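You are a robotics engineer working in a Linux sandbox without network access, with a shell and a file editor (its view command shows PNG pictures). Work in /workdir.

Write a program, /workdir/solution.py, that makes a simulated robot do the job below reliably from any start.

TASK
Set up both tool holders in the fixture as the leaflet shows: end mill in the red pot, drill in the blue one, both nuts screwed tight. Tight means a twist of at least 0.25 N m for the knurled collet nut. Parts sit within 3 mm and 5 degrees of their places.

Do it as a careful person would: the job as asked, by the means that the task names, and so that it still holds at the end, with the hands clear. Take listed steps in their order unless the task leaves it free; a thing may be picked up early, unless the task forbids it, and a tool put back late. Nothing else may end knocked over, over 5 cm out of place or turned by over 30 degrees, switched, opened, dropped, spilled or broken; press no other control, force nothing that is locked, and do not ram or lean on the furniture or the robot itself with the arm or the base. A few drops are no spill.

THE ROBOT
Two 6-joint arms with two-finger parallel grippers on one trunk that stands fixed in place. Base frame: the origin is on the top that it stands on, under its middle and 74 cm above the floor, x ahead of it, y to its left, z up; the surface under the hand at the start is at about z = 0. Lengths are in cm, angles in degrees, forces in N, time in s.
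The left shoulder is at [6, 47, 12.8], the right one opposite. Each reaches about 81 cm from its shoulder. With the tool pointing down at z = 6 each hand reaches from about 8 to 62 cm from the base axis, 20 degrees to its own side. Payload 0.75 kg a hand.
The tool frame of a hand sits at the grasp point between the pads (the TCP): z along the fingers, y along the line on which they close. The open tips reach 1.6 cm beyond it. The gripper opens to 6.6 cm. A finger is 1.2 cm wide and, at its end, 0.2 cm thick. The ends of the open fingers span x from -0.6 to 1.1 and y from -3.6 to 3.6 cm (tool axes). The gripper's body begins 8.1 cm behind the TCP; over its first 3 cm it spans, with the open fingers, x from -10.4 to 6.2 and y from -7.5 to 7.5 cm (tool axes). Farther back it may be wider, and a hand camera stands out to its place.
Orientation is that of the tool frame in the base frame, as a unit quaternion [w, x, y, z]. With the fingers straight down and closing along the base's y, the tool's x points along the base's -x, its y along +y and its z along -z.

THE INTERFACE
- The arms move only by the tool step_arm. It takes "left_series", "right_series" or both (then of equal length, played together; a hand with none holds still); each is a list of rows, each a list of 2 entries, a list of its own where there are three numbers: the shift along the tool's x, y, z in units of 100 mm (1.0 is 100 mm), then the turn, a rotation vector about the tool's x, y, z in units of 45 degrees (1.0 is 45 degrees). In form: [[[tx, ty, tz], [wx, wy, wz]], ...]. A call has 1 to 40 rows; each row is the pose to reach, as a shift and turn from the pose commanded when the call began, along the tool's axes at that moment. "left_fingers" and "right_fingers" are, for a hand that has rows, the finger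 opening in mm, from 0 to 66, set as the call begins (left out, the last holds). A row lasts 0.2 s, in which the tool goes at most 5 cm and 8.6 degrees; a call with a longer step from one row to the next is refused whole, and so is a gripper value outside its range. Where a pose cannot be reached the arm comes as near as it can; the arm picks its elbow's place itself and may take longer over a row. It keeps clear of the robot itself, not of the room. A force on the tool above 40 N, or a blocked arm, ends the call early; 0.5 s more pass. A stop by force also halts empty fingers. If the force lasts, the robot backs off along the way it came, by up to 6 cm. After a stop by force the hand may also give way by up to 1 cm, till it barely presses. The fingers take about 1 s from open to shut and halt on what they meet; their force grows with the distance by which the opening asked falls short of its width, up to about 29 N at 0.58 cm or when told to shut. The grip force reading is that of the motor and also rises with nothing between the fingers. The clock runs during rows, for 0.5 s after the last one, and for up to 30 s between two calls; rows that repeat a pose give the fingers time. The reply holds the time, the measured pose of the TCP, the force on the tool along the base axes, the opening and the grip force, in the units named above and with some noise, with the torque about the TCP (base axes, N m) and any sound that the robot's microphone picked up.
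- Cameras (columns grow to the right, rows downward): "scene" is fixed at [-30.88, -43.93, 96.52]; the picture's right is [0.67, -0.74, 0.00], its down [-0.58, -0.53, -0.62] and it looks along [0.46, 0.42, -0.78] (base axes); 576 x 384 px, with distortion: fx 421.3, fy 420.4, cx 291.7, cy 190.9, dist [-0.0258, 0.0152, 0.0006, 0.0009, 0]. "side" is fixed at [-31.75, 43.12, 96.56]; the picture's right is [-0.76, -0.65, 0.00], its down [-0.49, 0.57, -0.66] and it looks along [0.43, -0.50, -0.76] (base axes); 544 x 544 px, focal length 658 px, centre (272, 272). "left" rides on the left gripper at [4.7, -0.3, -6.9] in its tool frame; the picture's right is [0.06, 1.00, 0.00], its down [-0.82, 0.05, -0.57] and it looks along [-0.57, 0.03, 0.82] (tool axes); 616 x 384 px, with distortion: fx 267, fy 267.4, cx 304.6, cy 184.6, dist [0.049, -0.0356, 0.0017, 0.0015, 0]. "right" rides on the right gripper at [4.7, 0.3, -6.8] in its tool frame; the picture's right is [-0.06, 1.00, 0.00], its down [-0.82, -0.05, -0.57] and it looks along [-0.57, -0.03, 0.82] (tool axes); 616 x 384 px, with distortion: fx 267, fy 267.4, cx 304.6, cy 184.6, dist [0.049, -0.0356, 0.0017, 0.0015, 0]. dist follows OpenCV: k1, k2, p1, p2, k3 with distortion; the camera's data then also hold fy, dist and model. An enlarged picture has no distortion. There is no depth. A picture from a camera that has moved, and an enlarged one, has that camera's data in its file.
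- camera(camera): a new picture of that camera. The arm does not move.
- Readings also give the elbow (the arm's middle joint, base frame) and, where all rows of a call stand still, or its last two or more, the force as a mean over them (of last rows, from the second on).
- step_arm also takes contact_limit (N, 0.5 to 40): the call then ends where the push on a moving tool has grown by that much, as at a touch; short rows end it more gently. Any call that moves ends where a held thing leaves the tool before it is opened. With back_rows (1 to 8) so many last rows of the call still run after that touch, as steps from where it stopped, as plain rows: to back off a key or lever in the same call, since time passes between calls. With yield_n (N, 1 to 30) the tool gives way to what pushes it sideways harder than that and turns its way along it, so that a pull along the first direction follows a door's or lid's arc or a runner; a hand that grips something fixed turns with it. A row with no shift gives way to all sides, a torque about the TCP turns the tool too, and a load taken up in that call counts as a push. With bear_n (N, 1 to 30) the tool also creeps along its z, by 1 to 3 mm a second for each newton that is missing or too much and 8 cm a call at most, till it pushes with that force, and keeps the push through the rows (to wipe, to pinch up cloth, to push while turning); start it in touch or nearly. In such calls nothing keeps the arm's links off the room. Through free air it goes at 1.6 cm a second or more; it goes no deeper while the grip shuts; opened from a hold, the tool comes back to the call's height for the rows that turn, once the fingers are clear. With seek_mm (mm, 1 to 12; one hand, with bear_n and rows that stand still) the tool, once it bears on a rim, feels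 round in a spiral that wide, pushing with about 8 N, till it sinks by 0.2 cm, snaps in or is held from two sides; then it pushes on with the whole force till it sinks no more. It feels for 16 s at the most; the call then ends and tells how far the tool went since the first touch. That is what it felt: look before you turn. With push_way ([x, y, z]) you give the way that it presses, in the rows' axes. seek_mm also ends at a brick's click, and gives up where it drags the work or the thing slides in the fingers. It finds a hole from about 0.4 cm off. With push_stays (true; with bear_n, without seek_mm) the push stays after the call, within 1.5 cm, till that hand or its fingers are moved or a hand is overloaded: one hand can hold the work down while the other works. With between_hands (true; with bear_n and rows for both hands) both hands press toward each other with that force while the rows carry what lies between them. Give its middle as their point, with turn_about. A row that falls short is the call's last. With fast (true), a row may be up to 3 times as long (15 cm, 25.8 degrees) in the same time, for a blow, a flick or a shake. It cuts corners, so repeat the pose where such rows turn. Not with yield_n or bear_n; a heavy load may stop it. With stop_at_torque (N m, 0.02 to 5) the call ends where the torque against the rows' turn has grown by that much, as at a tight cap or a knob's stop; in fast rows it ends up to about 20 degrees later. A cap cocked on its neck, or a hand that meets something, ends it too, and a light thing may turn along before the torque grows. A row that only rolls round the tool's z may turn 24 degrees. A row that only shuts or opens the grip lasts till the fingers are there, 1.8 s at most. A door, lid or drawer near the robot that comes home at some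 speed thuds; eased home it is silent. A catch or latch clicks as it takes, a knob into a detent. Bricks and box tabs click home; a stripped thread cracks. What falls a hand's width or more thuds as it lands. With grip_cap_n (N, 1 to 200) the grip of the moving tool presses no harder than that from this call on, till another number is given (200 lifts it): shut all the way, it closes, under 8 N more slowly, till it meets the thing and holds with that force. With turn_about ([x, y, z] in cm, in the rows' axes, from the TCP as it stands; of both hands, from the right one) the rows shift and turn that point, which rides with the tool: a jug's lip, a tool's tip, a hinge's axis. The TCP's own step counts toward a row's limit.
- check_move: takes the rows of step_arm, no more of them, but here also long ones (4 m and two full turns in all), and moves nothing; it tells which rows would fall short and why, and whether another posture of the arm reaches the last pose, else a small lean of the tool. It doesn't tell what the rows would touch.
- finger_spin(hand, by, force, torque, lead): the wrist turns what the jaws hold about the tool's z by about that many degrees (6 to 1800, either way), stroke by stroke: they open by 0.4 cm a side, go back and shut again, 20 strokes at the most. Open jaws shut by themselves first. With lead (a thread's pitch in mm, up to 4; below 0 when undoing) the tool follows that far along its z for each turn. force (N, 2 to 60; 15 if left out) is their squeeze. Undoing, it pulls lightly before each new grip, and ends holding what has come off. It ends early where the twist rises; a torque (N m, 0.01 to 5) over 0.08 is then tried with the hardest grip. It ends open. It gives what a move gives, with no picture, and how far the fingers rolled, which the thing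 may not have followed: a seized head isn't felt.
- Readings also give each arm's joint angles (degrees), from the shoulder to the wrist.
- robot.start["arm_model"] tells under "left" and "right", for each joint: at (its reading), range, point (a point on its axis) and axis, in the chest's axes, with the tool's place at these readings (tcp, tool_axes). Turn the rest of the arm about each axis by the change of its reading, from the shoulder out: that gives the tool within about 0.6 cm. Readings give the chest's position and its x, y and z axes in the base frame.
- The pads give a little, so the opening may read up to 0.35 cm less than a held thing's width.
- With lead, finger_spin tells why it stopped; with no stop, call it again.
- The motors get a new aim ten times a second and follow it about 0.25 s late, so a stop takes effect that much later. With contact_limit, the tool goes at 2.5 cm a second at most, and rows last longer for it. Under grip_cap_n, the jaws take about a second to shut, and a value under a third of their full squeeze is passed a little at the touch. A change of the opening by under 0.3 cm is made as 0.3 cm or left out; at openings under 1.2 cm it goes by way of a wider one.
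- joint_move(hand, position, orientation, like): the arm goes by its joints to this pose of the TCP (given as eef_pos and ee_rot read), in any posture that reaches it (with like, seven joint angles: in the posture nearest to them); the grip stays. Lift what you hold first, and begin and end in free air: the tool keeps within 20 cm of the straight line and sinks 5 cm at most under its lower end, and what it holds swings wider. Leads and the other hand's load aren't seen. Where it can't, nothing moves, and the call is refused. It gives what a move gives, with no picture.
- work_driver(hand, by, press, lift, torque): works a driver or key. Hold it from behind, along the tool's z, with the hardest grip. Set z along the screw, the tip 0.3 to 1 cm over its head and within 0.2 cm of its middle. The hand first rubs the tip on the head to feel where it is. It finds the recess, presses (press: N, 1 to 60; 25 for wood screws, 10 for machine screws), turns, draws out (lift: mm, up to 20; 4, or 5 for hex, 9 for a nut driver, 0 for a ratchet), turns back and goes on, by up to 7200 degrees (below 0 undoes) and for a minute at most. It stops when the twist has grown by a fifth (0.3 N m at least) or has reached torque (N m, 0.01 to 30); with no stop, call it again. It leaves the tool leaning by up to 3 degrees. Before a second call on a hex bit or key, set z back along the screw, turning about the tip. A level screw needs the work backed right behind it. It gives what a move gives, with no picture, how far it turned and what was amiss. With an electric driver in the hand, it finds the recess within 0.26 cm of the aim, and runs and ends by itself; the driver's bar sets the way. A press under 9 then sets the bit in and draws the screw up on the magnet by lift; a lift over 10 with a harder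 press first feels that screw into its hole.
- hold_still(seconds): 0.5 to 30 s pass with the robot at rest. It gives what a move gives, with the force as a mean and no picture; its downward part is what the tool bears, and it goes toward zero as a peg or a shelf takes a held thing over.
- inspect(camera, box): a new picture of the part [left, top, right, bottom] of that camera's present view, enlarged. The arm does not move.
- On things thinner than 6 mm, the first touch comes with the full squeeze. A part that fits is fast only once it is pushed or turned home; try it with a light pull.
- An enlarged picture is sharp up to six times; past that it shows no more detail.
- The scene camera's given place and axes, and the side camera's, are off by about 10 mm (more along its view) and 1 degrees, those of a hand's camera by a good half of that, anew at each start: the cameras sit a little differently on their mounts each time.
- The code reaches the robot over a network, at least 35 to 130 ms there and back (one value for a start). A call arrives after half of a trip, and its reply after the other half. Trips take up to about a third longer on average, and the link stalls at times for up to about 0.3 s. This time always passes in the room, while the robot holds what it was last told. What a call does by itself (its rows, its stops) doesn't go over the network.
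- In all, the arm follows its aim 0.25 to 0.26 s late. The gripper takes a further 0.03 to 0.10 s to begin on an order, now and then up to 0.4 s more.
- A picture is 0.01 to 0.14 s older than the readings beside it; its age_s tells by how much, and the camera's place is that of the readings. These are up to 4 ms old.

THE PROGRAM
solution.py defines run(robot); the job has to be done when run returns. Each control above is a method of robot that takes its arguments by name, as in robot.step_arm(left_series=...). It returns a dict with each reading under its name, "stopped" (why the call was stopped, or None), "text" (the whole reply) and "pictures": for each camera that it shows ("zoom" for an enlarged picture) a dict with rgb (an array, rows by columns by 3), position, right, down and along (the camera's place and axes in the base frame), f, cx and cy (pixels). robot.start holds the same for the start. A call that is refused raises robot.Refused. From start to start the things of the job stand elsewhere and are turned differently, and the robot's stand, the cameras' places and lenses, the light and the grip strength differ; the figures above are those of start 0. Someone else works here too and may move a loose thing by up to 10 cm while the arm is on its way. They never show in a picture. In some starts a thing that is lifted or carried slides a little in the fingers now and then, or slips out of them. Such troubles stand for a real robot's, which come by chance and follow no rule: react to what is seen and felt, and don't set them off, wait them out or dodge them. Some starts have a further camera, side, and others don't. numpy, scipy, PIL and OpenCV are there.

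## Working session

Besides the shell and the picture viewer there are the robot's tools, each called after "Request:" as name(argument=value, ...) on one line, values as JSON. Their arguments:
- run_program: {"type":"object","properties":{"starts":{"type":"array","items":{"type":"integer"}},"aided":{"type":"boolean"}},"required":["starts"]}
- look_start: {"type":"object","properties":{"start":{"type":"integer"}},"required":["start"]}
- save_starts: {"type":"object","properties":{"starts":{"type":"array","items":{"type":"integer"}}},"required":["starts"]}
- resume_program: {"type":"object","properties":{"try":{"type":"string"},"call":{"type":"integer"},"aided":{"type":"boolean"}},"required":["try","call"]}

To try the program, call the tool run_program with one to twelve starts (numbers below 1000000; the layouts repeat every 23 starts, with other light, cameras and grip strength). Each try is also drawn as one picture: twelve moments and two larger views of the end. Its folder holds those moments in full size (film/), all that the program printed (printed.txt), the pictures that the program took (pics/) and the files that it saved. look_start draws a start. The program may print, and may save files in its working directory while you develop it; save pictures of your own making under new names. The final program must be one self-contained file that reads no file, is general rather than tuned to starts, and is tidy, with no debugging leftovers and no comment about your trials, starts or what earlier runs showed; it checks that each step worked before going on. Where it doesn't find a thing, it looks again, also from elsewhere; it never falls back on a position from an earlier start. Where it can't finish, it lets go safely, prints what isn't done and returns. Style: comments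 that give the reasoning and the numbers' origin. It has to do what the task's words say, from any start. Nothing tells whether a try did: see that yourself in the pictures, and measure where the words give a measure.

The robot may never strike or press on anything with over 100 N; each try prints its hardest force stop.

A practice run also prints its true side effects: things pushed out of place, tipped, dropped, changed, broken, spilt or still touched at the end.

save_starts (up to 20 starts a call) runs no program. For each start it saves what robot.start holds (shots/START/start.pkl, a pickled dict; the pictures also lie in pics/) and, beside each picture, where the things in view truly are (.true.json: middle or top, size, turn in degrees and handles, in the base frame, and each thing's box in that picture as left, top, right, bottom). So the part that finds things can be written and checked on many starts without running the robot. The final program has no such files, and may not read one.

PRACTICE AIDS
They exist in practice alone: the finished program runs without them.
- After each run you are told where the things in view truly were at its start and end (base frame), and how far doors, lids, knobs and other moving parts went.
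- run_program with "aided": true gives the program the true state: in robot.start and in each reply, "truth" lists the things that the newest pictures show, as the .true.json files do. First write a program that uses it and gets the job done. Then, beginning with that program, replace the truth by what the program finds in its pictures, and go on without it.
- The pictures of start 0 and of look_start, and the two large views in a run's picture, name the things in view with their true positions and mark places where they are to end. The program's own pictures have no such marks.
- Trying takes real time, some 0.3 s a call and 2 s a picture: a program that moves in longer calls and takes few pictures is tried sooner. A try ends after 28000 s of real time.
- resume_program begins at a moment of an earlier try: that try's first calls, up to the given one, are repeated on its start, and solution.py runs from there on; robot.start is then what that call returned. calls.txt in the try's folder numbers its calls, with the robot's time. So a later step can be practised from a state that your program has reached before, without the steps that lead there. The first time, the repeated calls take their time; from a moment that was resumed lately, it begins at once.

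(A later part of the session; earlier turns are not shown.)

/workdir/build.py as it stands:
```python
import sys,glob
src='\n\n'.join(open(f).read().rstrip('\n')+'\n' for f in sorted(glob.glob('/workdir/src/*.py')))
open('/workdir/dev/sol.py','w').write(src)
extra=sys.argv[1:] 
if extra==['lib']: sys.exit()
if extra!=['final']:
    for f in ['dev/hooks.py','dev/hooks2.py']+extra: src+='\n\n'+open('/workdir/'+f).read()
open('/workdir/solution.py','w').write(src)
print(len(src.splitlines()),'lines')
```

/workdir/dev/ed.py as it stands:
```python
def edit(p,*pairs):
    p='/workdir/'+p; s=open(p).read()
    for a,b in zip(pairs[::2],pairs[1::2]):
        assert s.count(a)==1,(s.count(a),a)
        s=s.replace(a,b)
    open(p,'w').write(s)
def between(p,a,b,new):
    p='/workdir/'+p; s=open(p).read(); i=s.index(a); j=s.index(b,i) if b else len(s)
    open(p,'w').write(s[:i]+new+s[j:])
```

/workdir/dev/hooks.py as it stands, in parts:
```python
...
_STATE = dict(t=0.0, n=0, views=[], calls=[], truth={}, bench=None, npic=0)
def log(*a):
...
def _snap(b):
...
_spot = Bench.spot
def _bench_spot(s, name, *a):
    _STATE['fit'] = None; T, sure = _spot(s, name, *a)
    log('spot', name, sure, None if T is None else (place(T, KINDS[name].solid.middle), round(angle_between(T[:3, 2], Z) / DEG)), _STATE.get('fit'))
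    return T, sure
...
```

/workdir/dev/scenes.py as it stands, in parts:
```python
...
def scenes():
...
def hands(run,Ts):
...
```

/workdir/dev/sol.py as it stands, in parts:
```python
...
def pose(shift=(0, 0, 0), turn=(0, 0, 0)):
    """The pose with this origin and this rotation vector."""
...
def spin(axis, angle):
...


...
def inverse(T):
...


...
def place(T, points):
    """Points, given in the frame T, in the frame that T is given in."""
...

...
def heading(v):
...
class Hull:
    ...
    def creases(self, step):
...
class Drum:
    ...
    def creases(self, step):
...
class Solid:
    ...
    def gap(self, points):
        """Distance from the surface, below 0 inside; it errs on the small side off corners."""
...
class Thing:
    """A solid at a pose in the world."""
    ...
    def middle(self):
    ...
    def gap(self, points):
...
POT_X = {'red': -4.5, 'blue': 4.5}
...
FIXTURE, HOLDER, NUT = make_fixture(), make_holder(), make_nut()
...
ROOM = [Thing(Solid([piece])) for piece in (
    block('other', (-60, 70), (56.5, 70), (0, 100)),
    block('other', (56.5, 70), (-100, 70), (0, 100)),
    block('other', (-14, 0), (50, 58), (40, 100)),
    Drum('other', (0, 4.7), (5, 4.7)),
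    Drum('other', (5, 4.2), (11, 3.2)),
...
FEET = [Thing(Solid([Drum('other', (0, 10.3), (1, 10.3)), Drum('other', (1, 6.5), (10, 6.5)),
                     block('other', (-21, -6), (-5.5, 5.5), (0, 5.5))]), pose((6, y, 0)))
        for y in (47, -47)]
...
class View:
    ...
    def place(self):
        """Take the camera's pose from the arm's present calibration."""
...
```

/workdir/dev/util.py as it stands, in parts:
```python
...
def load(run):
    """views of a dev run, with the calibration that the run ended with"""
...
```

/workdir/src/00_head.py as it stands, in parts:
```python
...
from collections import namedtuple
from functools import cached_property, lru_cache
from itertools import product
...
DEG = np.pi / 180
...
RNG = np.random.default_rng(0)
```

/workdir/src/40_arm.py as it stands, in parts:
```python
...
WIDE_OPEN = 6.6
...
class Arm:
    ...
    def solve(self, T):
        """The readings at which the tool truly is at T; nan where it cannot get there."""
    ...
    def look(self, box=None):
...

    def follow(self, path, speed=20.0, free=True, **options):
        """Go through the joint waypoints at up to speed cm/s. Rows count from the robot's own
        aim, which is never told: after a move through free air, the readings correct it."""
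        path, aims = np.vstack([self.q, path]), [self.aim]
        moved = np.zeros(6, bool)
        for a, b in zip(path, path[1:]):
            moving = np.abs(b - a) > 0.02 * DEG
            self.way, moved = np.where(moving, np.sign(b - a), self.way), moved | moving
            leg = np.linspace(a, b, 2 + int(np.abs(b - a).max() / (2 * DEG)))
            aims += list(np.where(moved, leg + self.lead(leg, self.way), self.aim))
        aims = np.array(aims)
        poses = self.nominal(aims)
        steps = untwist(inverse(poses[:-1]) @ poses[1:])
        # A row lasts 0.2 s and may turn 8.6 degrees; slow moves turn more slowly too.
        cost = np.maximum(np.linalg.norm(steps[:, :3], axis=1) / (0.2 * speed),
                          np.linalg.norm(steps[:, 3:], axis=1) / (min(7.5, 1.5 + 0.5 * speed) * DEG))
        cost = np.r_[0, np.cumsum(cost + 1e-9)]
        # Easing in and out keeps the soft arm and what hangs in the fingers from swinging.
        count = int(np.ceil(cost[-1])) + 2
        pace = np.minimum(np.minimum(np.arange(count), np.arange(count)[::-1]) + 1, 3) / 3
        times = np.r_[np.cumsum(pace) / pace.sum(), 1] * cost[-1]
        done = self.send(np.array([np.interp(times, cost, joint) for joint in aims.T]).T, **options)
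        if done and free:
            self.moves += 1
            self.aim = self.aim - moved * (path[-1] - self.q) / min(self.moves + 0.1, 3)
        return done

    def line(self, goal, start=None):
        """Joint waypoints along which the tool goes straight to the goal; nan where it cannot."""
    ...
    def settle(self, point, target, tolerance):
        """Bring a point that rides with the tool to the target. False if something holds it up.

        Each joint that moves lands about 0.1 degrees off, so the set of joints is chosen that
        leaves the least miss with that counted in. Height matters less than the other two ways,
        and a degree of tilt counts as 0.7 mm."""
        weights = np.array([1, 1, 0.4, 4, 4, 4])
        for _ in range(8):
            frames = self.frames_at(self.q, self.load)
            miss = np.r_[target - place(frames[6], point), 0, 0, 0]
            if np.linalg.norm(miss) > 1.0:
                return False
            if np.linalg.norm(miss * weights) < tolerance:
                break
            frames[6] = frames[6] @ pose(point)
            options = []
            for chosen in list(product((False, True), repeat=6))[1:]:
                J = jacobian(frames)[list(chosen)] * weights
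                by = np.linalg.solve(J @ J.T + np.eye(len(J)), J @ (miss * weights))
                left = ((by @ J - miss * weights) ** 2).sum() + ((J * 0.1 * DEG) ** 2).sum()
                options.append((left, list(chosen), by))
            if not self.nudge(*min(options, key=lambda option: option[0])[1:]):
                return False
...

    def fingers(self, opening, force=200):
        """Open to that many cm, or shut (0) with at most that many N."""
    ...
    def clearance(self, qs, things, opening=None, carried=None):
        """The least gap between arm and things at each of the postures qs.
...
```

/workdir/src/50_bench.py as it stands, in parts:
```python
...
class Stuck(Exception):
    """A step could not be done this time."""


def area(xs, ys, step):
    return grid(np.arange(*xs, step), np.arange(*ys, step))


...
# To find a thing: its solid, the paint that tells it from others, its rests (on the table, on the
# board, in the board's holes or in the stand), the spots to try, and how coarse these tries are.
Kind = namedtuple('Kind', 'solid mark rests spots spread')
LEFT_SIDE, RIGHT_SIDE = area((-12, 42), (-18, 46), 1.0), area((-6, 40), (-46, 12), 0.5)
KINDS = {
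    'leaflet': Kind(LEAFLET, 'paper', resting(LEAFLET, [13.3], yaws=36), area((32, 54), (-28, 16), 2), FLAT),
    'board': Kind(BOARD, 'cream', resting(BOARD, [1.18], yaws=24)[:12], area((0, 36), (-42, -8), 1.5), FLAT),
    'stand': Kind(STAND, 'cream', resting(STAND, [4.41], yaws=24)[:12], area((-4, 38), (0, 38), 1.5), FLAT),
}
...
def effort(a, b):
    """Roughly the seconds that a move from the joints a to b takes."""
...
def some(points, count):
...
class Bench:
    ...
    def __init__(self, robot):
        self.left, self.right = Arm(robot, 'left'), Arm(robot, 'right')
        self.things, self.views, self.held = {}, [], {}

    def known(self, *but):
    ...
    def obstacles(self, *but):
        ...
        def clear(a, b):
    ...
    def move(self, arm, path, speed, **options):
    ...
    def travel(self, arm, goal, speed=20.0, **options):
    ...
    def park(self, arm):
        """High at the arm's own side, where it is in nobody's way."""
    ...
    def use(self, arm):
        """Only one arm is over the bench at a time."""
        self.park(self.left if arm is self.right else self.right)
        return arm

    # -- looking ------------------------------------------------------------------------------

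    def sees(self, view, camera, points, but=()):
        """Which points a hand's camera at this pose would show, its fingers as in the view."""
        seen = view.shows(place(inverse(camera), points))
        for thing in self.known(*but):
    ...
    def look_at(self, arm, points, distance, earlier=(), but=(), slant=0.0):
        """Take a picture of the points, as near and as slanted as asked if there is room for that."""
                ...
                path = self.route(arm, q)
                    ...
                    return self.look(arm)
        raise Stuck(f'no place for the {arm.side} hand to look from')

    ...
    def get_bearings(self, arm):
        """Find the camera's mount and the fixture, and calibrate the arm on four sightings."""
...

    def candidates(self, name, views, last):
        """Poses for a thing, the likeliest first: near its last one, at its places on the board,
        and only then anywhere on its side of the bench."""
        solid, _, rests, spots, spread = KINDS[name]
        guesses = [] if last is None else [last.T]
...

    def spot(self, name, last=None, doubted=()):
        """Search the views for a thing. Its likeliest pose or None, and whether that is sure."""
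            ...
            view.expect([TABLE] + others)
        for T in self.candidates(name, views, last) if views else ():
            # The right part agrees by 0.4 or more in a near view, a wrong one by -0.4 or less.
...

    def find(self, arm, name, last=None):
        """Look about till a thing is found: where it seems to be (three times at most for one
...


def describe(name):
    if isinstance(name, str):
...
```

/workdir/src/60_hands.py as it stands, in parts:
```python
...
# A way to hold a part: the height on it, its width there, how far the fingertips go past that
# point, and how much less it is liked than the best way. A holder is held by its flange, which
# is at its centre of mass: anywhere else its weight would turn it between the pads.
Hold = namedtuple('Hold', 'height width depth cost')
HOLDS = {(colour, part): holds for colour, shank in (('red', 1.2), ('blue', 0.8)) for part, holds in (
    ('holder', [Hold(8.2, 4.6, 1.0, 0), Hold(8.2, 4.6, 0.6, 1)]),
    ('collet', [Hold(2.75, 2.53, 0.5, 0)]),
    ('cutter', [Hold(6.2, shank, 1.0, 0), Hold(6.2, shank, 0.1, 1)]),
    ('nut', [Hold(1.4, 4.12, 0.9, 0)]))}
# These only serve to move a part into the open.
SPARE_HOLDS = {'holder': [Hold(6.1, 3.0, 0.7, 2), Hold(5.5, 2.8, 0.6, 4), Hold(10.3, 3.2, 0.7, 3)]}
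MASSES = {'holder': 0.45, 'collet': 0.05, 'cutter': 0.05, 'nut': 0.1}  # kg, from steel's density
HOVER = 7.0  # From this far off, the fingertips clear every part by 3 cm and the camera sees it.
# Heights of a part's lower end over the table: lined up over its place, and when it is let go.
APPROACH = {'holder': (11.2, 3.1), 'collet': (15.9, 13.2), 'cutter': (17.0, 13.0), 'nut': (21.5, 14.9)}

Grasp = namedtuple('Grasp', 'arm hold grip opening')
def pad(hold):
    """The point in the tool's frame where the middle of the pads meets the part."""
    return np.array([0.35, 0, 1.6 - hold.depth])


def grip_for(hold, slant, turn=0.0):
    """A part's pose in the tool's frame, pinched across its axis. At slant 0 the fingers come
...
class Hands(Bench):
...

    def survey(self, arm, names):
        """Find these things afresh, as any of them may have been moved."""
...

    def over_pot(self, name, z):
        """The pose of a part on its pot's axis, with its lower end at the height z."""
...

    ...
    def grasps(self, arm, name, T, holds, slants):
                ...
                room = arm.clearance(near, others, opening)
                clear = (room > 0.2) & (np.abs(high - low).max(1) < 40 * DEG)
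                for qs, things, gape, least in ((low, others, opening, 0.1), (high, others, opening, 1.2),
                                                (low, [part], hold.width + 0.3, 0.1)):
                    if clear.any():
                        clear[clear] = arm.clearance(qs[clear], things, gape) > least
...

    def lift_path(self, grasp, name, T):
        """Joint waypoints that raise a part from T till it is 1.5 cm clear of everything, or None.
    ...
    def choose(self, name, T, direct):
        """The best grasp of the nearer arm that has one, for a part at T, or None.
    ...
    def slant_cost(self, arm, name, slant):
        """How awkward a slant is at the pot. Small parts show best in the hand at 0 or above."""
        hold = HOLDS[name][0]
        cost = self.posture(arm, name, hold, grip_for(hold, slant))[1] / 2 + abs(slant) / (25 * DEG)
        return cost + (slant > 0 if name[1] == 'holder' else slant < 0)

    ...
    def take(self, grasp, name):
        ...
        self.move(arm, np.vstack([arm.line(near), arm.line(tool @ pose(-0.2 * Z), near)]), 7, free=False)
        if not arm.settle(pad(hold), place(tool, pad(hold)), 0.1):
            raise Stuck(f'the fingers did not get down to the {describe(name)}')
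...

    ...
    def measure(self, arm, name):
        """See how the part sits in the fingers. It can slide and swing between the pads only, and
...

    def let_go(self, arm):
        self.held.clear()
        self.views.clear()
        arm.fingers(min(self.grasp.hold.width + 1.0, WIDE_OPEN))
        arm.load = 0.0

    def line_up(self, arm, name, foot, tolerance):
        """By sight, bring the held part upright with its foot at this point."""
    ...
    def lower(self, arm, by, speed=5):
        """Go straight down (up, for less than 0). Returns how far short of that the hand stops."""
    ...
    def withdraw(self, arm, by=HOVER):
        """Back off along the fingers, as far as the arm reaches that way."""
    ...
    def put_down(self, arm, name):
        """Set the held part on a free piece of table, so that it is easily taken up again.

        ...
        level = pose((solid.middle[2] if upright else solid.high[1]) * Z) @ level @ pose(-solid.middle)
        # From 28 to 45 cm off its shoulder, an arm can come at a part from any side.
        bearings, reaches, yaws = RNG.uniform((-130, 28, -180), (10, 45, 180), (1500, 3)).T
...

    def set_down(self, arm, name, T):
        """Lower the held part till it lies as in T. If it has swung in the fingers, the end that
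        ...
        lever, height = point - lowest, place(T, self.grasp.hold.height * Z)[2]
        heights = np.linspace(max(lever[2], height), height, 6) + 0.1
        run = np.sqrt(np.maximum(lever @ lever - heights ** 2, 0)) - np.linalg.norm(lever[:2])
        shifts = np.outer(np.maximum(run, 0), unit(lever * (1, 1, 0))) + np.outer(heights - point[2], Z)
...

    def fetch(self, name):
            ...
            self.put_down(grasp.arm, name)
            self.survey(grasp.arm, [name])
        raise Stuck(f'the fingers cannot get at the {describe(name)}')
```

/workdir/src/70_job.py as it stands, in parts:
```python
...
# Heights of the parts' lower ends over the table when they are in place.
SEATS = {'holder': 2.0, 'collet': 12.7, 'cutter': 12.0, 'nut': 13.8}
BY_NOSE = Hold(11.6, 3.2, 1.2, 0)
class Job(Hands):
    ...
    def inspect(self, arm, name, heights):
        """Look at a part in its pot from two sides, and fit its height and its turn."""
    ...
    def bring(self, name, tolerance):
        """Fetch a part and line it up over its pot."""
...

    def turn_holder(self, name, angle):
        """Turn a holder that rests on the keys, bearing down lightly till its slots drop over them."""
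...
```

View /workdir/v/a.png

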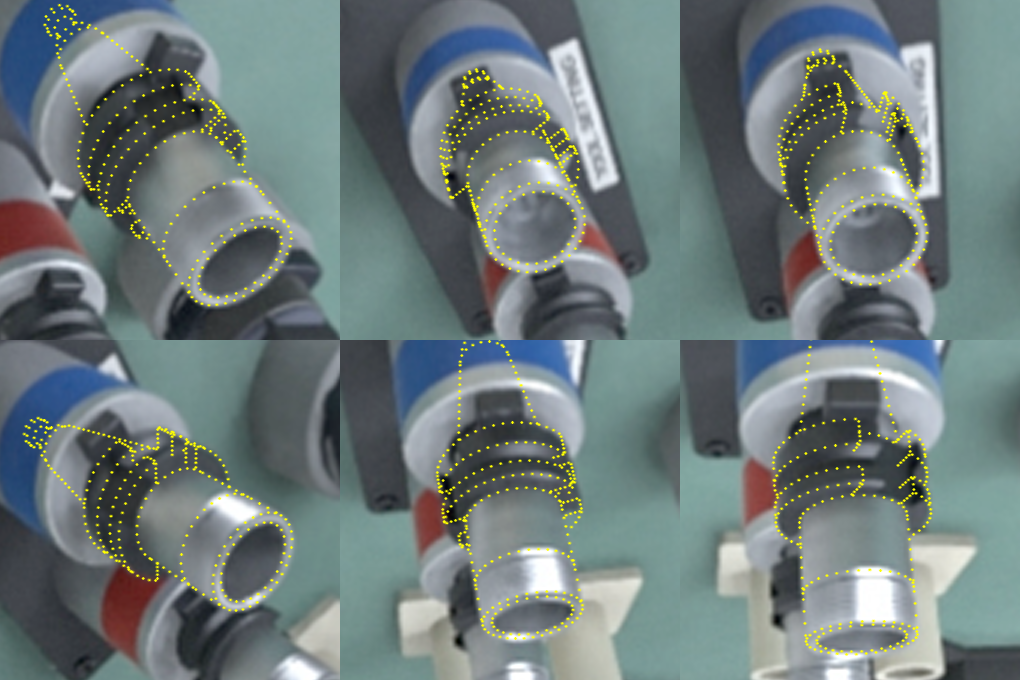

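```bash
cd /workdir && python3 - <<'E'
import sys; sys.path.insert(0,'dev')
from ed import *
# ---- arm: separate turning pace
edit('src/40_arm.py','def follow(self, path, speed=20.0, free=True, **options):','def follow(self, path, speed=20.0, free=True, turning=None, **options):',
'''        cost = np.maximum(np.linalg.norm(steps[:, :3], axis=1) / (0.2 * speed),
                          np.linalg.norm(steps[:, 3:], axis=1) / (min(7.5, 1.5 + 0.5 * speed) * DEG))
''','''        turning = turning or min(37.5, 7.5 + 2.5 * speed)
        cost = np.maximum(np.linalg.norm(steps[:, :3], axis=1) / (0.2 * speed),
                          np.linalg.norm(steps[:, 3:], axis=1) / (0.2 * turning * DEG))
''','''        """Go through the joint waypoints at up to speed cm/s. Rows count from the robot's own
        aim, which is never told: after a move through free air, the readings correct it."""''',
'''        """Go through the joint waypoints at up to speed cm/s and turning degrees/s. Rows count from
        the robot's own aim, which is never told: after a free move, the readings correct it."""''',
'''        weights = np.array([1, 1, 0.4, 4, 4, 4])
        for _ in range(8):
''','''        weights = np.array([1, 1, 0.4, 4, 4, 4])
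        for _ in range(8 if tolerance < 0.12 else 2):
''')
# ---- bench: regions
edit('src/50_bench.py','''LEFT_SIDE, RIGHT_SIDE = area((-12, 42), (-18, 46), 1.0), area((-6, 40), (-46, 12), 0.5)
''','''LEFT_SIDE, RIGHT_SIDE = area((-10, 42), (-2, 44), 1.0), area((-2, 36), (-42, -8), 0.5)
TABLE_TOP = area((-21, 57), (-64, 57), 0.5)
''','Kind = namedtuple(\'Kind\', \'solid mark rests spots spread\')','Kind = namedtuple(\'Kind\', \'solid mark rests home spread\')',
'board, in the board\'s holes or in the stand), the spots to try, and how coarse these tries are.','board, in the board\'s holes or in the stand), the spots to try first, and how coarse these are.',
'def candidates(self, name, views, last):','def candidates(self, name, views, last, spots):',
'        solid, _, rests, spots, spread = KINDS[name]','        solid, _, rests, _, spread = KINDS[name]',
'and only then anywhere on its side of the bench."""','and only then at any of the spots."""',
'def spot(self, name, last=None, doubted=()):','def spot(self, name, spots, last=None, doubted=()):',
'for T in self.candidates(name, views, last) if views else ():','for T in self.candidates(name, views, last, spots) if views else ():',
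'''        self.things, self.views, self.held = {}, [], {}
''','''        self.things, self.views, self.held, self.active = {}, [], {}, self.left
''','''        self.park(self.left if arm is self.right else self.right)
        return arm
''','''        self.park(self.left if arm is self.right else self.right)
        self.active = arm
        return arm

    def arm_for(self, point):
        """The arm on that point's side. The middle of the bench is as good for either."""
        return self.use(self.active if abs(point[1] + 3) < 11 else self.left if point[1] > 0 else self.right)
''')
between('src/50_bench.py','    def find(self','def describe(','''    def find(self, name):
        """Look about till a thing is found: round where it last was, then on its own side of the
        bench, then all over. Where it seems to be gets a closer look, three at most for one place."""
        kind, last, doubted = KINDS[name], self.things.pop(name, None), []
        regions = [kind.home] * 6
        if last is not None:
            regions = [TABLE_TOP[np.linalg.norm(TABLE_TOP - last.middle[:2], axis=1) < 16]] * 3 + regions[3:]
        if not isinstance(name, str):
            left, front = TABLE_TOP[:, 1] > 0, TABLE_TOP[:, 0] > 15
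            regions += [TABLE_TOP[part] for part in (left & front, left & ~front, ~left & ~front, ~left & front)
                        for _ in range(3)]
        for region in regions:
            points = np.insert(some(region, 120), 2, 2, axis=1)
            for glance in range(4):
                T, sure = self.spot(name, region, last, doubted)
                if sure:
                    self.things[name] = Thing(kind.solid, T)
                    return
                if T is None or glance == 3:
                    break
                doubted.append(place(T, kind.solid.middle))
                self.glance(place(T, some(kind.solid.creases[:, :3], 120)), 18 + kind.solid.radius, 25 * DEG)
            self.glance(points, 32, 0)
        raise Stuck(f'the {describe(name)} is not to be seen')

    def glance(self, points, distance, slant):
        """Look at the points from a new side, if a hand can get to see them at all."""
        with suppress(Unseen):
            self.look_at(self.arm_for(points.mean(0)), points, distance, self.views, slant=slant)


''')
edit('src/50_bench.py',"raise Stuck(f'no place for the {arm.side} hand to look from')","raise Unseen(f'no place for the {arm.side} hand to look from')",
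'''    """A step could not be done this time."""
''','''    """A step could not be done this time."""


class Unseen(Stuck):
    """There is no place to take a picture from."""
''')
edit('src/00_head.py','from functools','from contextlib import suppress\nfrom functools')
# ---- hands
between('src/60_hands.py','    def survey(','    def over_pot(','')
edit('src/60_hands.py','self.survey(grasp.arm, [name])','self.find(name)',
"SPARE_HOLDS = {'holder': [Hold(6.1, 3.0, 0.7, 2), Hold(5.5, 2.8, 0.6, 4), Hold(10.3, 3.2, 0.7, 3)]}",
"SPARE_HOLDS = {'holder': [Hold(5.95, 2.95, 1.2, 3), Hold(6.1, 3.0, 0.7, 4), Hold(5.5, 2.8, 0.7, 5),\n                          Hold(10.3, 3.2, 0.8, 6)]}",
"APPROACH = {'holder': (11.2, 3.1), 'collet': (15.9, 13.2), 'cutter': (17.0, 13.0), 'nut': (21.5, 14.9)}",
"APPROACH = {'holder': (11.2, 3.1), 'collet': (15.6, 12.9), 'cutter': (16.7, 13.0), 'nut': (21.5, 14.6)}",
'''    """The point in the tool's frame where the middle of the pads meets the part."""
    return np.array([0.35, 0, 1.6 - hold.depth])''','''    """The point in the tool's frame where the pads meet the part."""
    return np.array([hold.aside, 0, 1.6 - hold.depth])''',
"Hold = namedtuple('Hold', 'height width depth cost')","Hold = namedtuple('Hold', 'height width depth cost aside', defaults=[0.35])",
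"[Hold(1.4, 4.12, 0.9, 0)]","[Hold(1.4, 4.12, 0.9, 0, aside=0.0)]",
'''# point, and how much less it is liked than the best way. A holder is held by its flange, which
# is at its centre of mass: anywhere else its weight would turn it between the pads.''','''# point, how much less it is liked than the best way, and where across the pads it lies. Their
# middle is 0.35 cm beside the wrist's axis; a nut has to be on that axis to be spun.
# A holder is held by its flange, at its centre of mass: elsewhere its weight turns it in the pads.''',
'''                clear = (room > 0.2) & (np.abs(high - low).max(1) < 40 * DEG)
                for qs, things, gape, least in ((low, others, opening, 0.1), (high, others, opening, 1.2),
                                                (low, [part], hold.width + 0.3, 0.1)):''','''                clear = (room > 0.2) & (np.abs(high - low).max(1) < 40 * DEG)
                for qs, things, gape, least in ((low, [], opening, min(0.12 * hold.width, 0.4)),
                                                (low, others, opening, 0.1), (high, others, opening, 1.2),
                                                (low, [part], hold.width + 0.3, 0.1)):''',
'''        """How awkward a slant is at the pot. Small parts show best in the hand at 0 or above."""''',
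'''        """How awkward a slant is at the pot. Near -33 degrees the camera sees a part end on."""''',
'''        return cost + (slant > 0 if name[1] == 'holder' else slant < 0)''','''        return cost + 3 * max(0, 1 - abs(slant + 33 * DEG) / (30 * DEG)) + (slant > 0 and name[1] == 'holder')''',
'place(tool, pad(hold)), 0.1):','place(tool, pad(hold)), 0.15):',
'''    def let_go(self, arm):
        self.held.clear()
        self.views.clear()
''','''    def let_go(self, arm):
        """Open a little first, so that a round part comes to rest between the fingers."""
        self.held.clear()
        self.views.clear()
        arm.fingers(arm.opening + 0.35)
''')
between('src/60_hands.py','        # From 28 to 45 cm off','    def set_down(','''        spots, yaws = some(TABLE_TOP[(np.abs(TABLE_TOP - (20, 20 * arm.sign)) < (24, 22)).all(1)], 2500), RNG.random(2500)
        poses = pose(np.insert(spots, 2, 0, axis=1)) @ spin(Z, yaws * 2 * np.pi) @ level
        others = self.obstacles()
        axis = place(poses, np.outer(np.linspace(0, solid.high[2], 5), Z)).reshape(-1, 3)
        room = np.min([thing.gap(axis).reshape(len(poses), -1).min(1) for thing in others], 0) - solid.high[1]
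        # The hand's poses for putting it there, and for taking it up again at a slant of 60 degrees.
        tools = poses @ inverse(grip)
        lying = pose(poses[:, :3, 3]) @ spin(Z, heading(poses[:, :3, 2])) @ spin(Y, np.pi / 2)
        again = tools if upright else lying @ inverse(grip_for(HOLDS[name][0], -60 * DEG, np.pi))
        qs = arm.solve(np.stack([tools, pose(HOVER * Z) @ tools, again, again @ pose(-HOVER * Z)], 1))
        cost = effort(arm.q, qs[:, 1]) - np.minimum(room, 6) + np.where(np.isfinite(qs).all((1, 2)), 0, np.nan)
        for k in np.argsort(cost)[:min(200, np.isfinite(cost).sum())]:
            # Raised by 3 cm, the hand should have that much room all round.
            raised = arm.solve(pose(3 * Z) @ np.array([tools[k], again[k]]))
            if (arm.clearance(np.vstack([raised, qs[k, 1::2]]), others, WIDE_OPEN) > 2.5).all():
                self.travel(arm, qs[k, 1], 15)
                self.measure(arm, name)
                self.set_down(arm, name, poses[k])
                return
        raise Stuck(f'there is no room to put the {describe(name)} down')

''')
edit('src/60_hands.py','''        heights = np.linspace(max(lever[2], height), height, 6) + 0.1
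''','''        # Aiming 0.4 cm too low sets it down with some 4 N; dropped, it would roll away.
        heights = np.linspace(max(lever[2], height), height - 0.4, 6)
''')
edit('src/70_job.py',"SEATS = {'holder': 2.0,","SEATS = {'holder': 1.95,")
between('src/70_job.py','    def turn_holder(',None,'''    def grip_from_above(self, name, hold, sweep):
        """Bring the right hand's open fingers round a part in its pot, with the wrist free to turn
        clockwise by sweep. Returns the tool's poses along that turn."""
        arm, grip = self.use(self.right), grip_for(hold, 0)
        self.grasp = Grasp(arm, hold, grip, min(hold.width + 1.4, WIDE_OPEN))
        seat, best = self.seat(name, self.things[name].T[2, 3]), (np.inf, None)
        others = [thing for key, thing in self.things.items() if key[0] != name[0]] + FEET + ROOM
        for start in np.arange(0, 360, 10) * DEG:
            tools = seat @ spin(Z, start - np.linspace(0, sweep, 14)) @ inverse(grip)
            qs = arm.solve(np.concatenate([[tools[0] @ pose(-HOVER * Z)], tools]))
            if np.isfinite(qs).all() and np.abs(np.diff(qs, axis=0)).max() < 40 * DEG:
                cost = np.abs(qs[:, 5]).max() - 2 * min(arm.clearance(qs, others, self.grasp.opening).min(), 1.5)
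                best = min(best, (cost, tools), key=lambda item: item[0])
        if best[1] is None:
            raise Stuck(f'the right hand cannot turn the {describe(name)}')
        tool = best[1][0]
        self.travel(arm, arm.solve(tool @ pose(-HOVER * Z)), opening=self.grasp.opening)
        self.look(arm)
        self.move(arm, arm.line(tool @ pose(-0.2 * Z)), 6, free=False)
        arm.settle(pad(hold), place(tool, pad(hold)), 0.07)
        return best[1]

    def turn_holder(self, name):
        """Turn a holder that rests on the keys, bearing down lightly, till its slots drop over them.

        That takes half a turn at most. At 20 degrees/s it has 0.2 s to drop within the slots' play."""
        arm, tools = self.right, self.grip_from_above(name, BY_NOSE, 190 * DEG)
        arm.fingers(0, 20)
        # The arm yields by 1 cm to about 10 N.
        path = arm.solve(pose(-1.3 * Z) @ tools)
        self.move(arm, path[:1], 4, free=False)
        arm.follow(path[1:], 4, free=False, turning=20, stop_at_torque=0.2)
        self.let_go(arm)
        self.withdraw(arm, 5)

    def load_collet(self, name):
        arm = self.bring(name, 0.08)
        self.lower(arm, (arm.tool @ self.held[name])[2, 3] - APPROACH['collet'][1], 3)
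        self.let_go(arm)
        self.withdraw(arm, 5)

    def load_cutter(self, name):
        arm = self.bring(name, 0.04)
        self.measure(arm, name)
        self.lower(arm, 1.8, 2)
        self.measure(arm, name)
        self.lower(arm, (arm.tool @ self.held[name])[2, 3] - APPROACH['cutter'][1], 3)
        self.let_go(arm)
        self.withdraw(arm, 5)

    def load_nut(self, name):
        arm = self.bring(name, 0.08)
        self.lower(arm, 3, 4)
        self.line_up(arm, name, self.over_pot(name, 17)[:3, 3], 0.06)
        self.lower(arm, (arm.tool @ self.held[name])[2, 3] - APPROACH['nut'][1], 3)
        self.let_go(arm)
        self.withdraw(arm, 8)
''')
edit('dev/hooks.py',"def _bench_spot(s, name, *a):","def _bench_spot(s, name, *a):")
E
cat >> dev/hooks2.py <<'E'
def checkpoint(b, label):
    arms = {a.side: {k: v for k, v in a.__dict__.items() if k not in ('robot', 'first_view')} for a in (b.left, b.right)}
    for d in arms.values(): d['reply'] = {k: v for k, v in d['reply'].items() if k != 'pictures'}
    _pk.dump(dict(arms=arms, things=_snap(b), held=b.held, n=_STATE['n'], active=b.active.side, first={r['side']: r for r in _STATE['views'][:2]},
                  grasp=b.grasp and b.grasp._replace(arm=b.grasp.arm.side)._asdict() | dict(hold=tuple(b.grasp.hold))), open(f'cp_{label}.pkl', 'wb'))
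    log('CHECKPOINT', label, 'call', _STATE['n'])
def restore(robot, run, label):
    C = _pk.load(open(f'/workdir/runs/{run}/cp_{label}.pkl', 'rb'))
    pics = {k: dict(r['meta'], rgb=cv2.imdecode(r['png'], 1)) for k, r in C['first'].items()}
    robot.start = dict(robot.start, pictures=pics); b = Job(robot); _STATE['n'] = C['n']
    for a in (b.left, b.right): a.__dict__.update(C['arms'][a.side]); a.first_view.__dict__.pop('cover', None)
    b.things = {k: Thing(FIXTURE if k == 'fixture' else KINDS[k].solid, T) for k, T in C['things'].items()}
    b.held, b.active = C['held'], getattr(b, C['active'])
    if C['grasp']: g = C['grasp']; b.grasp = Grasp(getattr(b, g['arm']), Hold(*g['hold']), g['grip'], g['opening'])
    return b
def truth_of(word):
    return [(np.array(t['centre']), t['tilt'], t['yaw']) for t in _STATE['views'][-1]['truth'] or () if word in t['name']]
E
cat > dev/x_all.py <<'E'
def attempt(b, f, n):
    for k in range(3):
        try: return f(n)
        except Stuck as e:
            log('STUCK',e)
            a=b.active
            if b.held and a.opening>0.5*b.grasp.hold.width: raise
            b.held.clear(); b.views.clear(); a.load=0.0
            a.fingers(min(b.grasp.hold.width+1.5,6.6))
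            if a.tool[2,3]<10: b.withdraw(a)
            b.find(n)
@wrap_run
def run(robot):
    b=Job(robot)
    b.get_bearings(b.use(b.right)); b.get_bearings(b.use(b.left))
    for n in ('leaflet','stand',('red','holder'),('blue','holder')): b.find(n)
    cols=sorted(POT_X,key=lambda c:-np.linalg.norm(b.seat((c,'holder'))[:3,3]-b.left.shoulder[:3,3]))
    first,second=[(c,'holder') for c in cols]
    if b.choose(first,b.things[first].T,True) is None: b.things[first],b.things[second]=b.things[second],b.things[first]
    for n in (first,second): attempt(b,b.load_holder,n)
    b.use(b.right); b.find('board'); checkpoint(b,'turn')
    for n in (first,second):
        for k in range(3):
            fit=b.inspect(b.right,n,(1.6,3.2)); log(truth_of('holder'))
            if fit.T[2,3]<2.35: break
            b.turn_holder(n)
    for part in ('collet','cutter','nut'):
        for c in cols: b.find((c,part))
    for part,rng in (('collet',(11.8,14)),('cutter',(9.5,17)),('nut',(12.5,16.5))):
        checkpoint(b,part)
        for c in cols:
            attempt(b,getattr(b,'load_'+part),(c,part)); b.inspect(b.right,(c,part),rng); log(truth_of({'collet':c+' collet','cutter':'ill','nut':'nut'}[part]))
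    checkpoint(b,'spin')
E
python3 build.py dev/x_all.py; python3 - <<'E'
import sys; sys.path.insert(0,'/workdir/dev')
from scenes import *
sc=scenes()
for s in (1,3,9,11,16):
    run,Ts=sc[s]; h=hands(run,Ts)
    for n in [k for k in h.things if k[1]=='holder']:
        if h.choose(n,h.things[n].T,True): continue
        g=h.choose(n,h.things[n].T,False); a=g.arm; T0=h.things[n].T
        a.q=h.lift_path(g,n,T0)[-1]; h.held={n:g.grip}; h.grasp=g; t0=time.time()
        h.travel=lambda *a,**k:None; h.measure=lambda *a:None
        def sd(arm,name,T): print(s,tuple(g.hold)[:3:2],place(T0,HOLDER.middle),'->',place(T,HOLDER.middle),round(time.time()-t0,1),h.choose(n,T,True) is not None)
        h.set_down=sd; h.put_down(a,n); h.held={}
E
```

```text
2009 linesTraceback (most recent call last):
  File "<stdin>", line 12, in <module>
  File "/workdir/dev/sol.py", line 1719, in put_down
    raise Stuck(f'there is no room to put the {describe(name)} down')
sol.Stuck: there is no room to put the holder for the blue pot down
```

```bash
cd /workdir/dev && cat > t17.py <<'E'
from scenes import *
sc=scenes()
for s in (1,3,9,11,16):
    run,Ts=sc[s]; h=hands(run,Ts)
    for n in [k for k in h.things if k[1]=='holder']:
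        if h.choose(n,h.things[n].T,True): continue
        g=h.choose(n,h.things[n].T,False); a=g.arm; T0=h.things[n].T
        a.q=h.lift_path(g,n,T0)[-1]; h.held={n:g.grip}; h.grasp=g; t0=time.time()
        h.travel=lambda *a,**k:None; h.measure=lambda *a:None
        def sd(arm,name,T): print(s,tuple(g.hold)[:3:2],place(T0,HOLDER.middle),'->',place(T,HOLDER.middle),round(time.time()-t0,1),h.choose(n,T,True) is not None)
        h.set_down=sd
        try: h.put_down(a,n)
        except Stuck:
            L=sys.exc_info()[2].tb_next.tb_frame.f_locals; c=L['cost']; print(s,'stuck',np.arctan2(-g.grip[0,2],-g.grip[2,2])/DEG,np.isfinite(L['qs']).all(2).sum(0),np.isfinite(c).sum())
            for k in np.argsort(c)[:4]: print(L['poses'][k][:3,3],L['room'][k],a.clearance(np.vstack([a.solve(pose(3*Z)@np.array([L['tools'][k],L['again'][k]])),L['qs'][k,1::2]]),L['others'],6.6))
        h.held={}
E
python3 t17.py
```

```text
1 stuck -109.99999999999996 [2399 2361 2099 2107] 1946
[-6.03 17.96  2.3 ] 5.868570293862558 [ 3.2  -3.48  3.11 -7.47]
[-2.78 14.05  2.3 ] 7.054262982998549 [ 4.02 -3.67  3.33 -7.98]
[-7.23 14.74  2.3 ] 8.05401614187155 [ 2.85 -3.54  2.85 -8.74]
[-3.46 23.53  2.3 ] 5.934881857694287 [ 2.54 -2.98  0.13 -4.02]
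3 (10.3, 0.8) [13.74  9.07  1.95] -> [31.5 34.5  2.3] 0.1 True
9 (10.3, 0.8) [14.13 12.9   3.32] -> [-2.5 16.5  2.3] 0.1 True
9 (8.2, 1.0) [28.71 35.67  1.98] -> [39.5 41.   2.3] 0.1 True
11 (6.1, 0.7) [7.2  4.56 2.12] -> [40.  27.5  2.3] 0.2 True
16 (8.2, 1.0) [18.03  5.85  2.82] -> [38.5 17.   2.3] 0.1 True
16 (8.2, 1.0) [ 7.83 27.    1.95] -> [30.5 20.5  2.3] 0.1 True
```

```bash
cd /workdir && python3 - <<'E'
import sys; sys.path.insert(0,'dev')
from ed import *
between('src/60_hands.py','        qs = arm.solve(np.stack([tools, pose(HOVER','    def set_down(','''        # Raised by 3 cm or more, the hand should have that much room all round.
        qs = arm.solve(np.stack([pose(HOVER * Z) @ tools, pose(3 * Z) @ tools, pose(3 * Z) @ again,
                                 again @ pose(-HOVER * Z), tools, again], 1))
        cost = effort(arm.q, qs[:, 0]) - np.minimum(room, 6) + np.where(np.isfinite(qs).all((1, 2)), 0, np.nan)
        for k in np.argsort(cost)[:np.isfinite(cost).sum()]:
            if room[k] > 2 and (arm.clearance(qs[k, :4], others, WIDE_OPEN) > 2.5).all():
                self.travel(arm, qs[k, 0], 15)
                self.measure(arm, name)
                self.set_down(arm, name, poses[k])
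                return
        raise Stuck(f'there is no room to put the {describe(name)} down')

''')
E
python3 build.py dev/x_all.py; cd dev; python3 t17.py
```

```text
2009 lines
1 (8.2, 1.0) [-0.73 27.32  2.  ] -> [40.  38.   2.3] 0.7 True
3 (10.3, 0.8) [13.74  9.07  1.95] -> [31.5 34.5  2.3] 0.2 True
9 (10.3, 0.8) [14.13 12.9   3.32] -> [-2.5 16.5  2.3] 0.1 True
9 (8.2, 1.0) [28.71 35.67  1.98] -> [39.5 41.   2.3] 0.2 True
11 (6.1, 0.7) [7.2  4.56 2.12] -> [40.  27.5  2.3] 0.2 True
16 (8.2, 1.0) [18.03  5.85  2.82] -> [38.5 17.   2.3] 0.1 True
16 (8.2, 1.0) [ 7.83 27.    1.95] -> [30.5 20.5  2.3] 0.1 True
```

Request:
run_program(starts=[1,3,6,11,13,16], aided=true)

```text
start 1: the program ran to its end; ended at 1393 s after 629 calls; force stops 0; side effects: none; picture: runs/015_start1/film.png
truly, at the start (base frame, cm): tightening fixture middle [13.0, -4.0, 5.0], turned -90.0 degrees; tool holder middle [-0.9, 27.4, 2.1], turned 58.0 degrees; red collet middle [25.0, -30.9, 1.7], turned -116.0 degrees; end mill middle [24.1, -19.3, 4.9], turned -89.0 degrees; tool holder middle [31.0, 20.7, 2.1], turned -66.0 degrees; blue collet middle [8.4, -31.3, 1.7], turned 103.0 degrees; twist drill middle [24.3, -26.3, 4.9], turned -89.0 degrees; knurled collet nut middle [17.7, -19.5, 3.3], turned -89.0 degrees; knurled collet nut middle [17.9, -26.5, 3.3], turned -89.0 degrees; collet board middle [17.4, -23.0, 1.2], turned -89.0 degrees; taper stand middle [16.8, 14.2, 4.3], turned -94.0 degrees
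truly, at the end (base frame, cm): tightening fixture middle [13.1, -4.7, 5.0], turned -95.0 degrees; tool holder middle [13.5, -0.2, 8.4], turned 85.0 degrees; red collet middle [30.6, -38.8, 1.7], turned -150.0 degrees; end mill middle [24.1, -19.3, 4.9], turned -89.0 degrees; tool holder middle [12.7, -9.1, 8.4], turned 85.0 degrees; blue collet middle [-2.1, -24.0, 1.7], turned 76.0 degrees; twist drill middle [13.0, -8.1, 15.3], turned -59.0 degrees; knurled collet nut middle [17.7, -19.5, 3.3], turned -89.0 degrees; knurled collet nut middle [17.9, -26.5, 3.3], turned -89.0 degrees; collet board middle [17.4, -23.0, 1.2], turned -89.0 degrees; taper stand middle [16.8, 14.2, 4.3], turned -94.0 degrees; tool set leaflet middle [45.0, -4.5, 13.3], turned -87.0 degrees
^^^^^^^^^^^^^^^^^^^^^^^^^^^^
  File "solution.py", line 1284, in look_at
    raise Unseen(f'no place for the {arm.side} hand to look from')
<run_path>.Unseen: no place for the right hand to look from

start 3: the program ran to its end; ended at 86 s after 32 calls; force stops 0; side effects: holder is still touched; picture: runs/015_start3/film.png
truly, at the start (base frame, cm): tightening fixture middle [13.0, -4.0, 5.0], turned -90.0 degrees; tool holder middle [8.2, 14.1, 6.4], turned 140.0 degrees; red collet middle [28.0, -32.4, 1.7], turned -37.0 degrees; end mill middle [22.9, -22.8, 4.9], turned -88.0 degrees; tool holder middle [13.5, 9.2, 2.0], turned 108.0 degrees; blue collet middle [10.2, -30.3, 2.5], turned -88.0 degrees; twist drill middle [23.2, -29.8, 4.9], turned -88.0 degrees; knurled collet nut middle [16.5, -23.1, 3.3], turned -88.0 degrees; knurled collet nut middle [16.8, -30.1, 3.3], turned -88.0 degrees; collet board middle [16.2, -26.6, 1.2], turned -88.0 degrees
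truly, at the end (base frame, cm): tightening fixture middle [13.0, -4.0, 5.0], turned -90.0 degrees; tool holder middle [13.1, -8.9, 18.5], turned -80.0 degrees; red collet middle [28.0, -32.4, 1.7], turned -37.0 degrees; end mill middle [22.9, -22.8, 4.9], turned -88.0 degrees; tool holder middle [13.5, 9.2, 2.0], turned 108.0 degrees; blue collet middle [10.2, -30.3, 2.5], turned -88.0 degrees; twist drill middle [23.2, -29.8, 4.9], turned -88.0 degrees; knurled collet nut middle [16.5, -23.1, 3.3], turned -88.0 degrees; knurled collet nut middle [16.8, -30.1, 3.3], turned -88.0 degrees; collet board middle [16.2, -26.6, 1.2], turned -88.0 degrees; tool set leaflet middle [38.2, 3.7, 13.3], turned -87.0 degrees; taper stand middle [13.4, 18.3, 4.3], turned -98.0 degrees
^^^^^^^^^^^^^^^^^^^^^^^^^^^^^^
  File "solution.py", line 1677, in line_up
    raise Stuck(f'the {describe(name)} cannot be lined up')
<run_path>.Stuck: the holder for the blue pot cannot be lined up

start 6: the program ran to its end; ended at 599 s after 300 calls; force stops 0; side effects: none; picture: runs/015_start6/film.png
truly, at the start (base frame, cm): tightening fixture middle [15.5, -6.8, 5.0], turned -90.0 degrees; tool holder middle [10.1, 13.9, 3.1], turned -69.0 degrees; red collet middle [12.8, -22.6, 2.5], turned -86.0 degrees; end mill middle [25.7, -21.7, 4.9], turned -86.0 degrees; tool holder middle [29.2, 13.2, 2.3], turned 1.0 degrees; blue collet middle [13.2, -29.5, 2.5], turned -86.0 degrees; twist drill middle [26.2, -28.7, 4.9], turned -86.0 degrees; knurled collet nut middle [19.4, -22.1, 3.3], turned -86.0 degrees; knurled collet nut middle [19.8, -29.1, 3.3], turned -86.0 degrees; collet board middle [19.2, -25.6, 1.2], turned -86.0 degrees; tool set leaflet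 middle [42.7, -8.5, 13.3], turned -88.0 degrees
truly, at the end (base frame, cm): tightening fixture middle [15.5, -6.8, 5.0], turned -90.0 degrees; tool holder middle [15.6, -11.3, 9.3], turned -160.0 degrees; red collet middle [12.8, -22.6, 2.5], turned -86.0 degrees; end mill middle [25.7, -21.7, 4.9], turned -86.0 degrees; tool holder middle [15.5, -2.3, 8.4], turned -89.0 degrees; blue collet middle [2.4, -21.8, 1.7], turned -63.0 degrees; twist drill middle [26.2, -28.7, 4.9], turned -86.0 degrees; knurled collet nut middle [19.4, -22.1, 3.3], turned -86.0 degrees; knurled collet nut middle [19.8, -29.1, 3.3], turned -86.0 degrees; collet board middle [19.2, -25.6, 1.2], turned -86.0 degrees
^^^^^^^^^^^^^^^^^^^^^^^^^^^^
  File "solution.py", line 1284, in look_at
    raise Unseen(f'no place for the {arm.side} hand to look from')
<run_path>.Unseen: no place for the right hand to look from

start 11: the program ran to its end; ended at 319 s after 107 calls; force stops 0; side effects: none; picture: runs/015_start11/film.png
truly, at the start (base frame, cm): tightening fixture middle [18.4, -4.1, 5.0], turned -177.0 degrees; tool holder middle [7.9, 4.5, 2.1], turned -23.0 degrees; red collet middle [12.4, -16.8, 1.7], turned 105.0 degrees; end mill middle [25.2, -22.3, 4.9], turned -94.0 degrees; tool holder middle [20.2, 16.7, 8.0], turned -78.0 degrees; blue collet middle [4.9, -25.6, 1.1], turned 169.0 degrees; twist drill middle [24.7, -29.3, 4.9], turned -94.0 degrees; knurled collet nut middle [18.8, -21.9, 3.3], turned -94.0 degrees; knurled collet nut middle [18.3, -28.8, 3.3], turned -94.0 degrees; collet board middle [18.2, -25.3, 1.2], turned -94.0 degrees; tool set leaflet middle [44.9, -11.8, 13.3], turned -93.0 degrees; taper stand middle [16.1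, 15.8, 4.3], turned -78.0 degrees
truly, at the end (base frame, cm): tightening fixture middle [18.4, -4.1, 5.0], turned -177.0 degrees; tool holder middle [4.8, 5.6, 6.5], turned 135.0 degrees; red collet middle [12.4, -16.8, 1.7], turned 105.0 degrees; end mill middle [25.2, -22.3, 4.9], turned -94.0 degrees; tool holder middle [22.8, -3.9, 9.3], turned 35.0 degrees; blue collet middle [4.9, -25.6, 1.1], turned 169.0 degrees; twist drill middle [24.7, -29.3, 4.9], turned -94.0 degrees; knurled collet nut middle [18.8, -21.9, 3.3], turned -94.0 degrees; knurled collet nut middle [18.3, -28.8, 3.3], turned -94.0 degrees
attempt
    b.find(n)
    ~~~~~~^^^
  File "solution.py", line 1434, in find
    raise Stuck(f'the {describe(name)} is not to be seen')
<run_path>.Stuck: the holder for the blue pot is not to be seen

start 13: the program ran to its end; ended at 506 s after 229 calls; force stops 0; side effects: none; picture: runs/015_start13/film.png
truly, at the start (base frame, cm): tightening fixture middle [13.0, -4.1, 5.0], turned -90.0 degrees; tool holder middle [-5.0, 19.6, 2.3], turned -5.0 degrees; red collet middle [13.1, -20.1, 2.5], turned -95.0 degrees; end mill middle [26.1, -21.2, 4.9], turned -95.0 degrees; tool holder middle [19.2, 12.4, 2.1], turned 2.0 degrees; blue collet middle [10.1, -33.0, 1.7], turned -173.0 degrees; twist drill middle [25.5, -28.1, 4.9], turned -95.0 degrees; knurled collet nut middle [19.7, -20.6, 3.3], turned -95.0 degrees; knurled collet nut middle [19.1, -27.6, 3.3], turned -95.0 degrees; collet board middle [19.0, -24.1, 1.2], turned -95.0 degrees; tool set leaflet middle [43.0, -7.8, 13.3], turned -93.0 degrees; taper stand middle [17.6, 20.6, 4.3], turned -79.0 degrees
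truly, at the end (base frame, cm): tightening fixture middle [13.0, -4.1, 5.0], turned -90.0 degrees; tool holder middle [13.0, -8.6, 8.4], turned 90.0 degrees; red collet middle [13.0, 0.4, 14.3], turned -35.0 degrees; end mill middle [26.1, -21.2, 4.9], turned -95.0 degrees; tool holder middle [13.0, 0.4, 8.4], turned 90.0 degrees; blue collet middle [13.0, -8.6, 14.3], turned 161.0 degrees; twist drill middle [13.0, -8.6, 15.5], turned -59.0 degrees; knurled collet nut middle [19.7, -20.7, 3.3], turned -95.0 degrees; knurled collet nut middle [19.1, -27.6, 3.3], turned -95.0 degrees; collet board middle [19.0, -24.1, 1.2], turned -95.0 degrees; tool set leaflet middle [43.0, -7.8, 13.3], turned -93.0 degrees; taper stand middle [17.6, 20.6, 4.3], turned -79.0 degrees
^^^^^^^^^^^^^^^^^^^^^^^^^^^^
  File "solution.py", line 1284, in look_at
    raise Unseen(f'no place for the {arm.side} hand to look from')
<run_path>.Unseen: no place for the right hand to look from

start 16: the program ran to its end; ended at 123 s after 51 calls; force stops 0; side effects: holder is still touched; picture: runs/015_start16/film.png
truly, at the start (base frame, cm): tightening fixture middle [13.0, -4.0, 5.0], turned -90.0 degrees; tool holder middle [7.7, 26.8, 2.1], turned -169.0 degrees; red collet middle [6.8, -21.4, 2.5], turned -90.0 degrees; end mill middle [19.8, -21.3, 4.9], turned -90.0 degrees; tool holder middle [18.2, 5.8, 2.9], turned -143.0 degrees; blue collet middle [6.8, -28.4, 2.5], turned -90.0 degrees; twist drill middle [19.8, -28.3, 4.9], turned -90.0 degrees; knurled collet nut middle [13.4, -21.3, 3.3], turned -90.0 degrees; knurled collet nut middle [13.4, -28.3, 3.3], turned -90.0 degrees; tool set leaflet middle [41.5, -12.7, 13.3], turned -99.0 degrees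; collet board middle [13.0, -24.8, 1.2], turned -90.0 degrees
truly, at the end (base frame, cm): tightening fixture middle [13.0, -4.0, 5.0], turned -90.0 degrees; tool holder middle [7.7, 26.8, 2.1], turned -169.0 degrees; red collet middle [6.8, -21.4, 2.5], turned -90.0 degrees; end mill middle [19.8, -21.3, 4.9], turned -90.0 degrees; tool holder middle [12.8, -8.1, 17.5], turned -141.0 degrees; blue collet middle [6.8, -28.4, 2.5], turned -90.0 degrees; twist drill middle [19.8, -28.3, 4.9], turned -90.0 degrees; knurled collet nut middle [13.4, -21.3, 3.3], turned -90.0 degrees; knurled collet nut middle [13.4, -28.3, 3.3], turned -90.0 degrees; collet board middle [13.0, -24.8, 1.2], turned -90.0 degrees; taper stand middle [11.5, 12.8, 4.3], turned -87.0 degrees; tool set leaflet middle [41.5, -12.7, 13.3], turned -99.0 degrees
^^^^^^^^^^^^^^^^^^^^^^^^^^^^^^
  File "solution.py", line 1677, in line_up
    raise Stuck(f'the {describe(name)} cannot be lined up')
<run_path>.Stuck: the holder for the blue pot cannot be lined up
```

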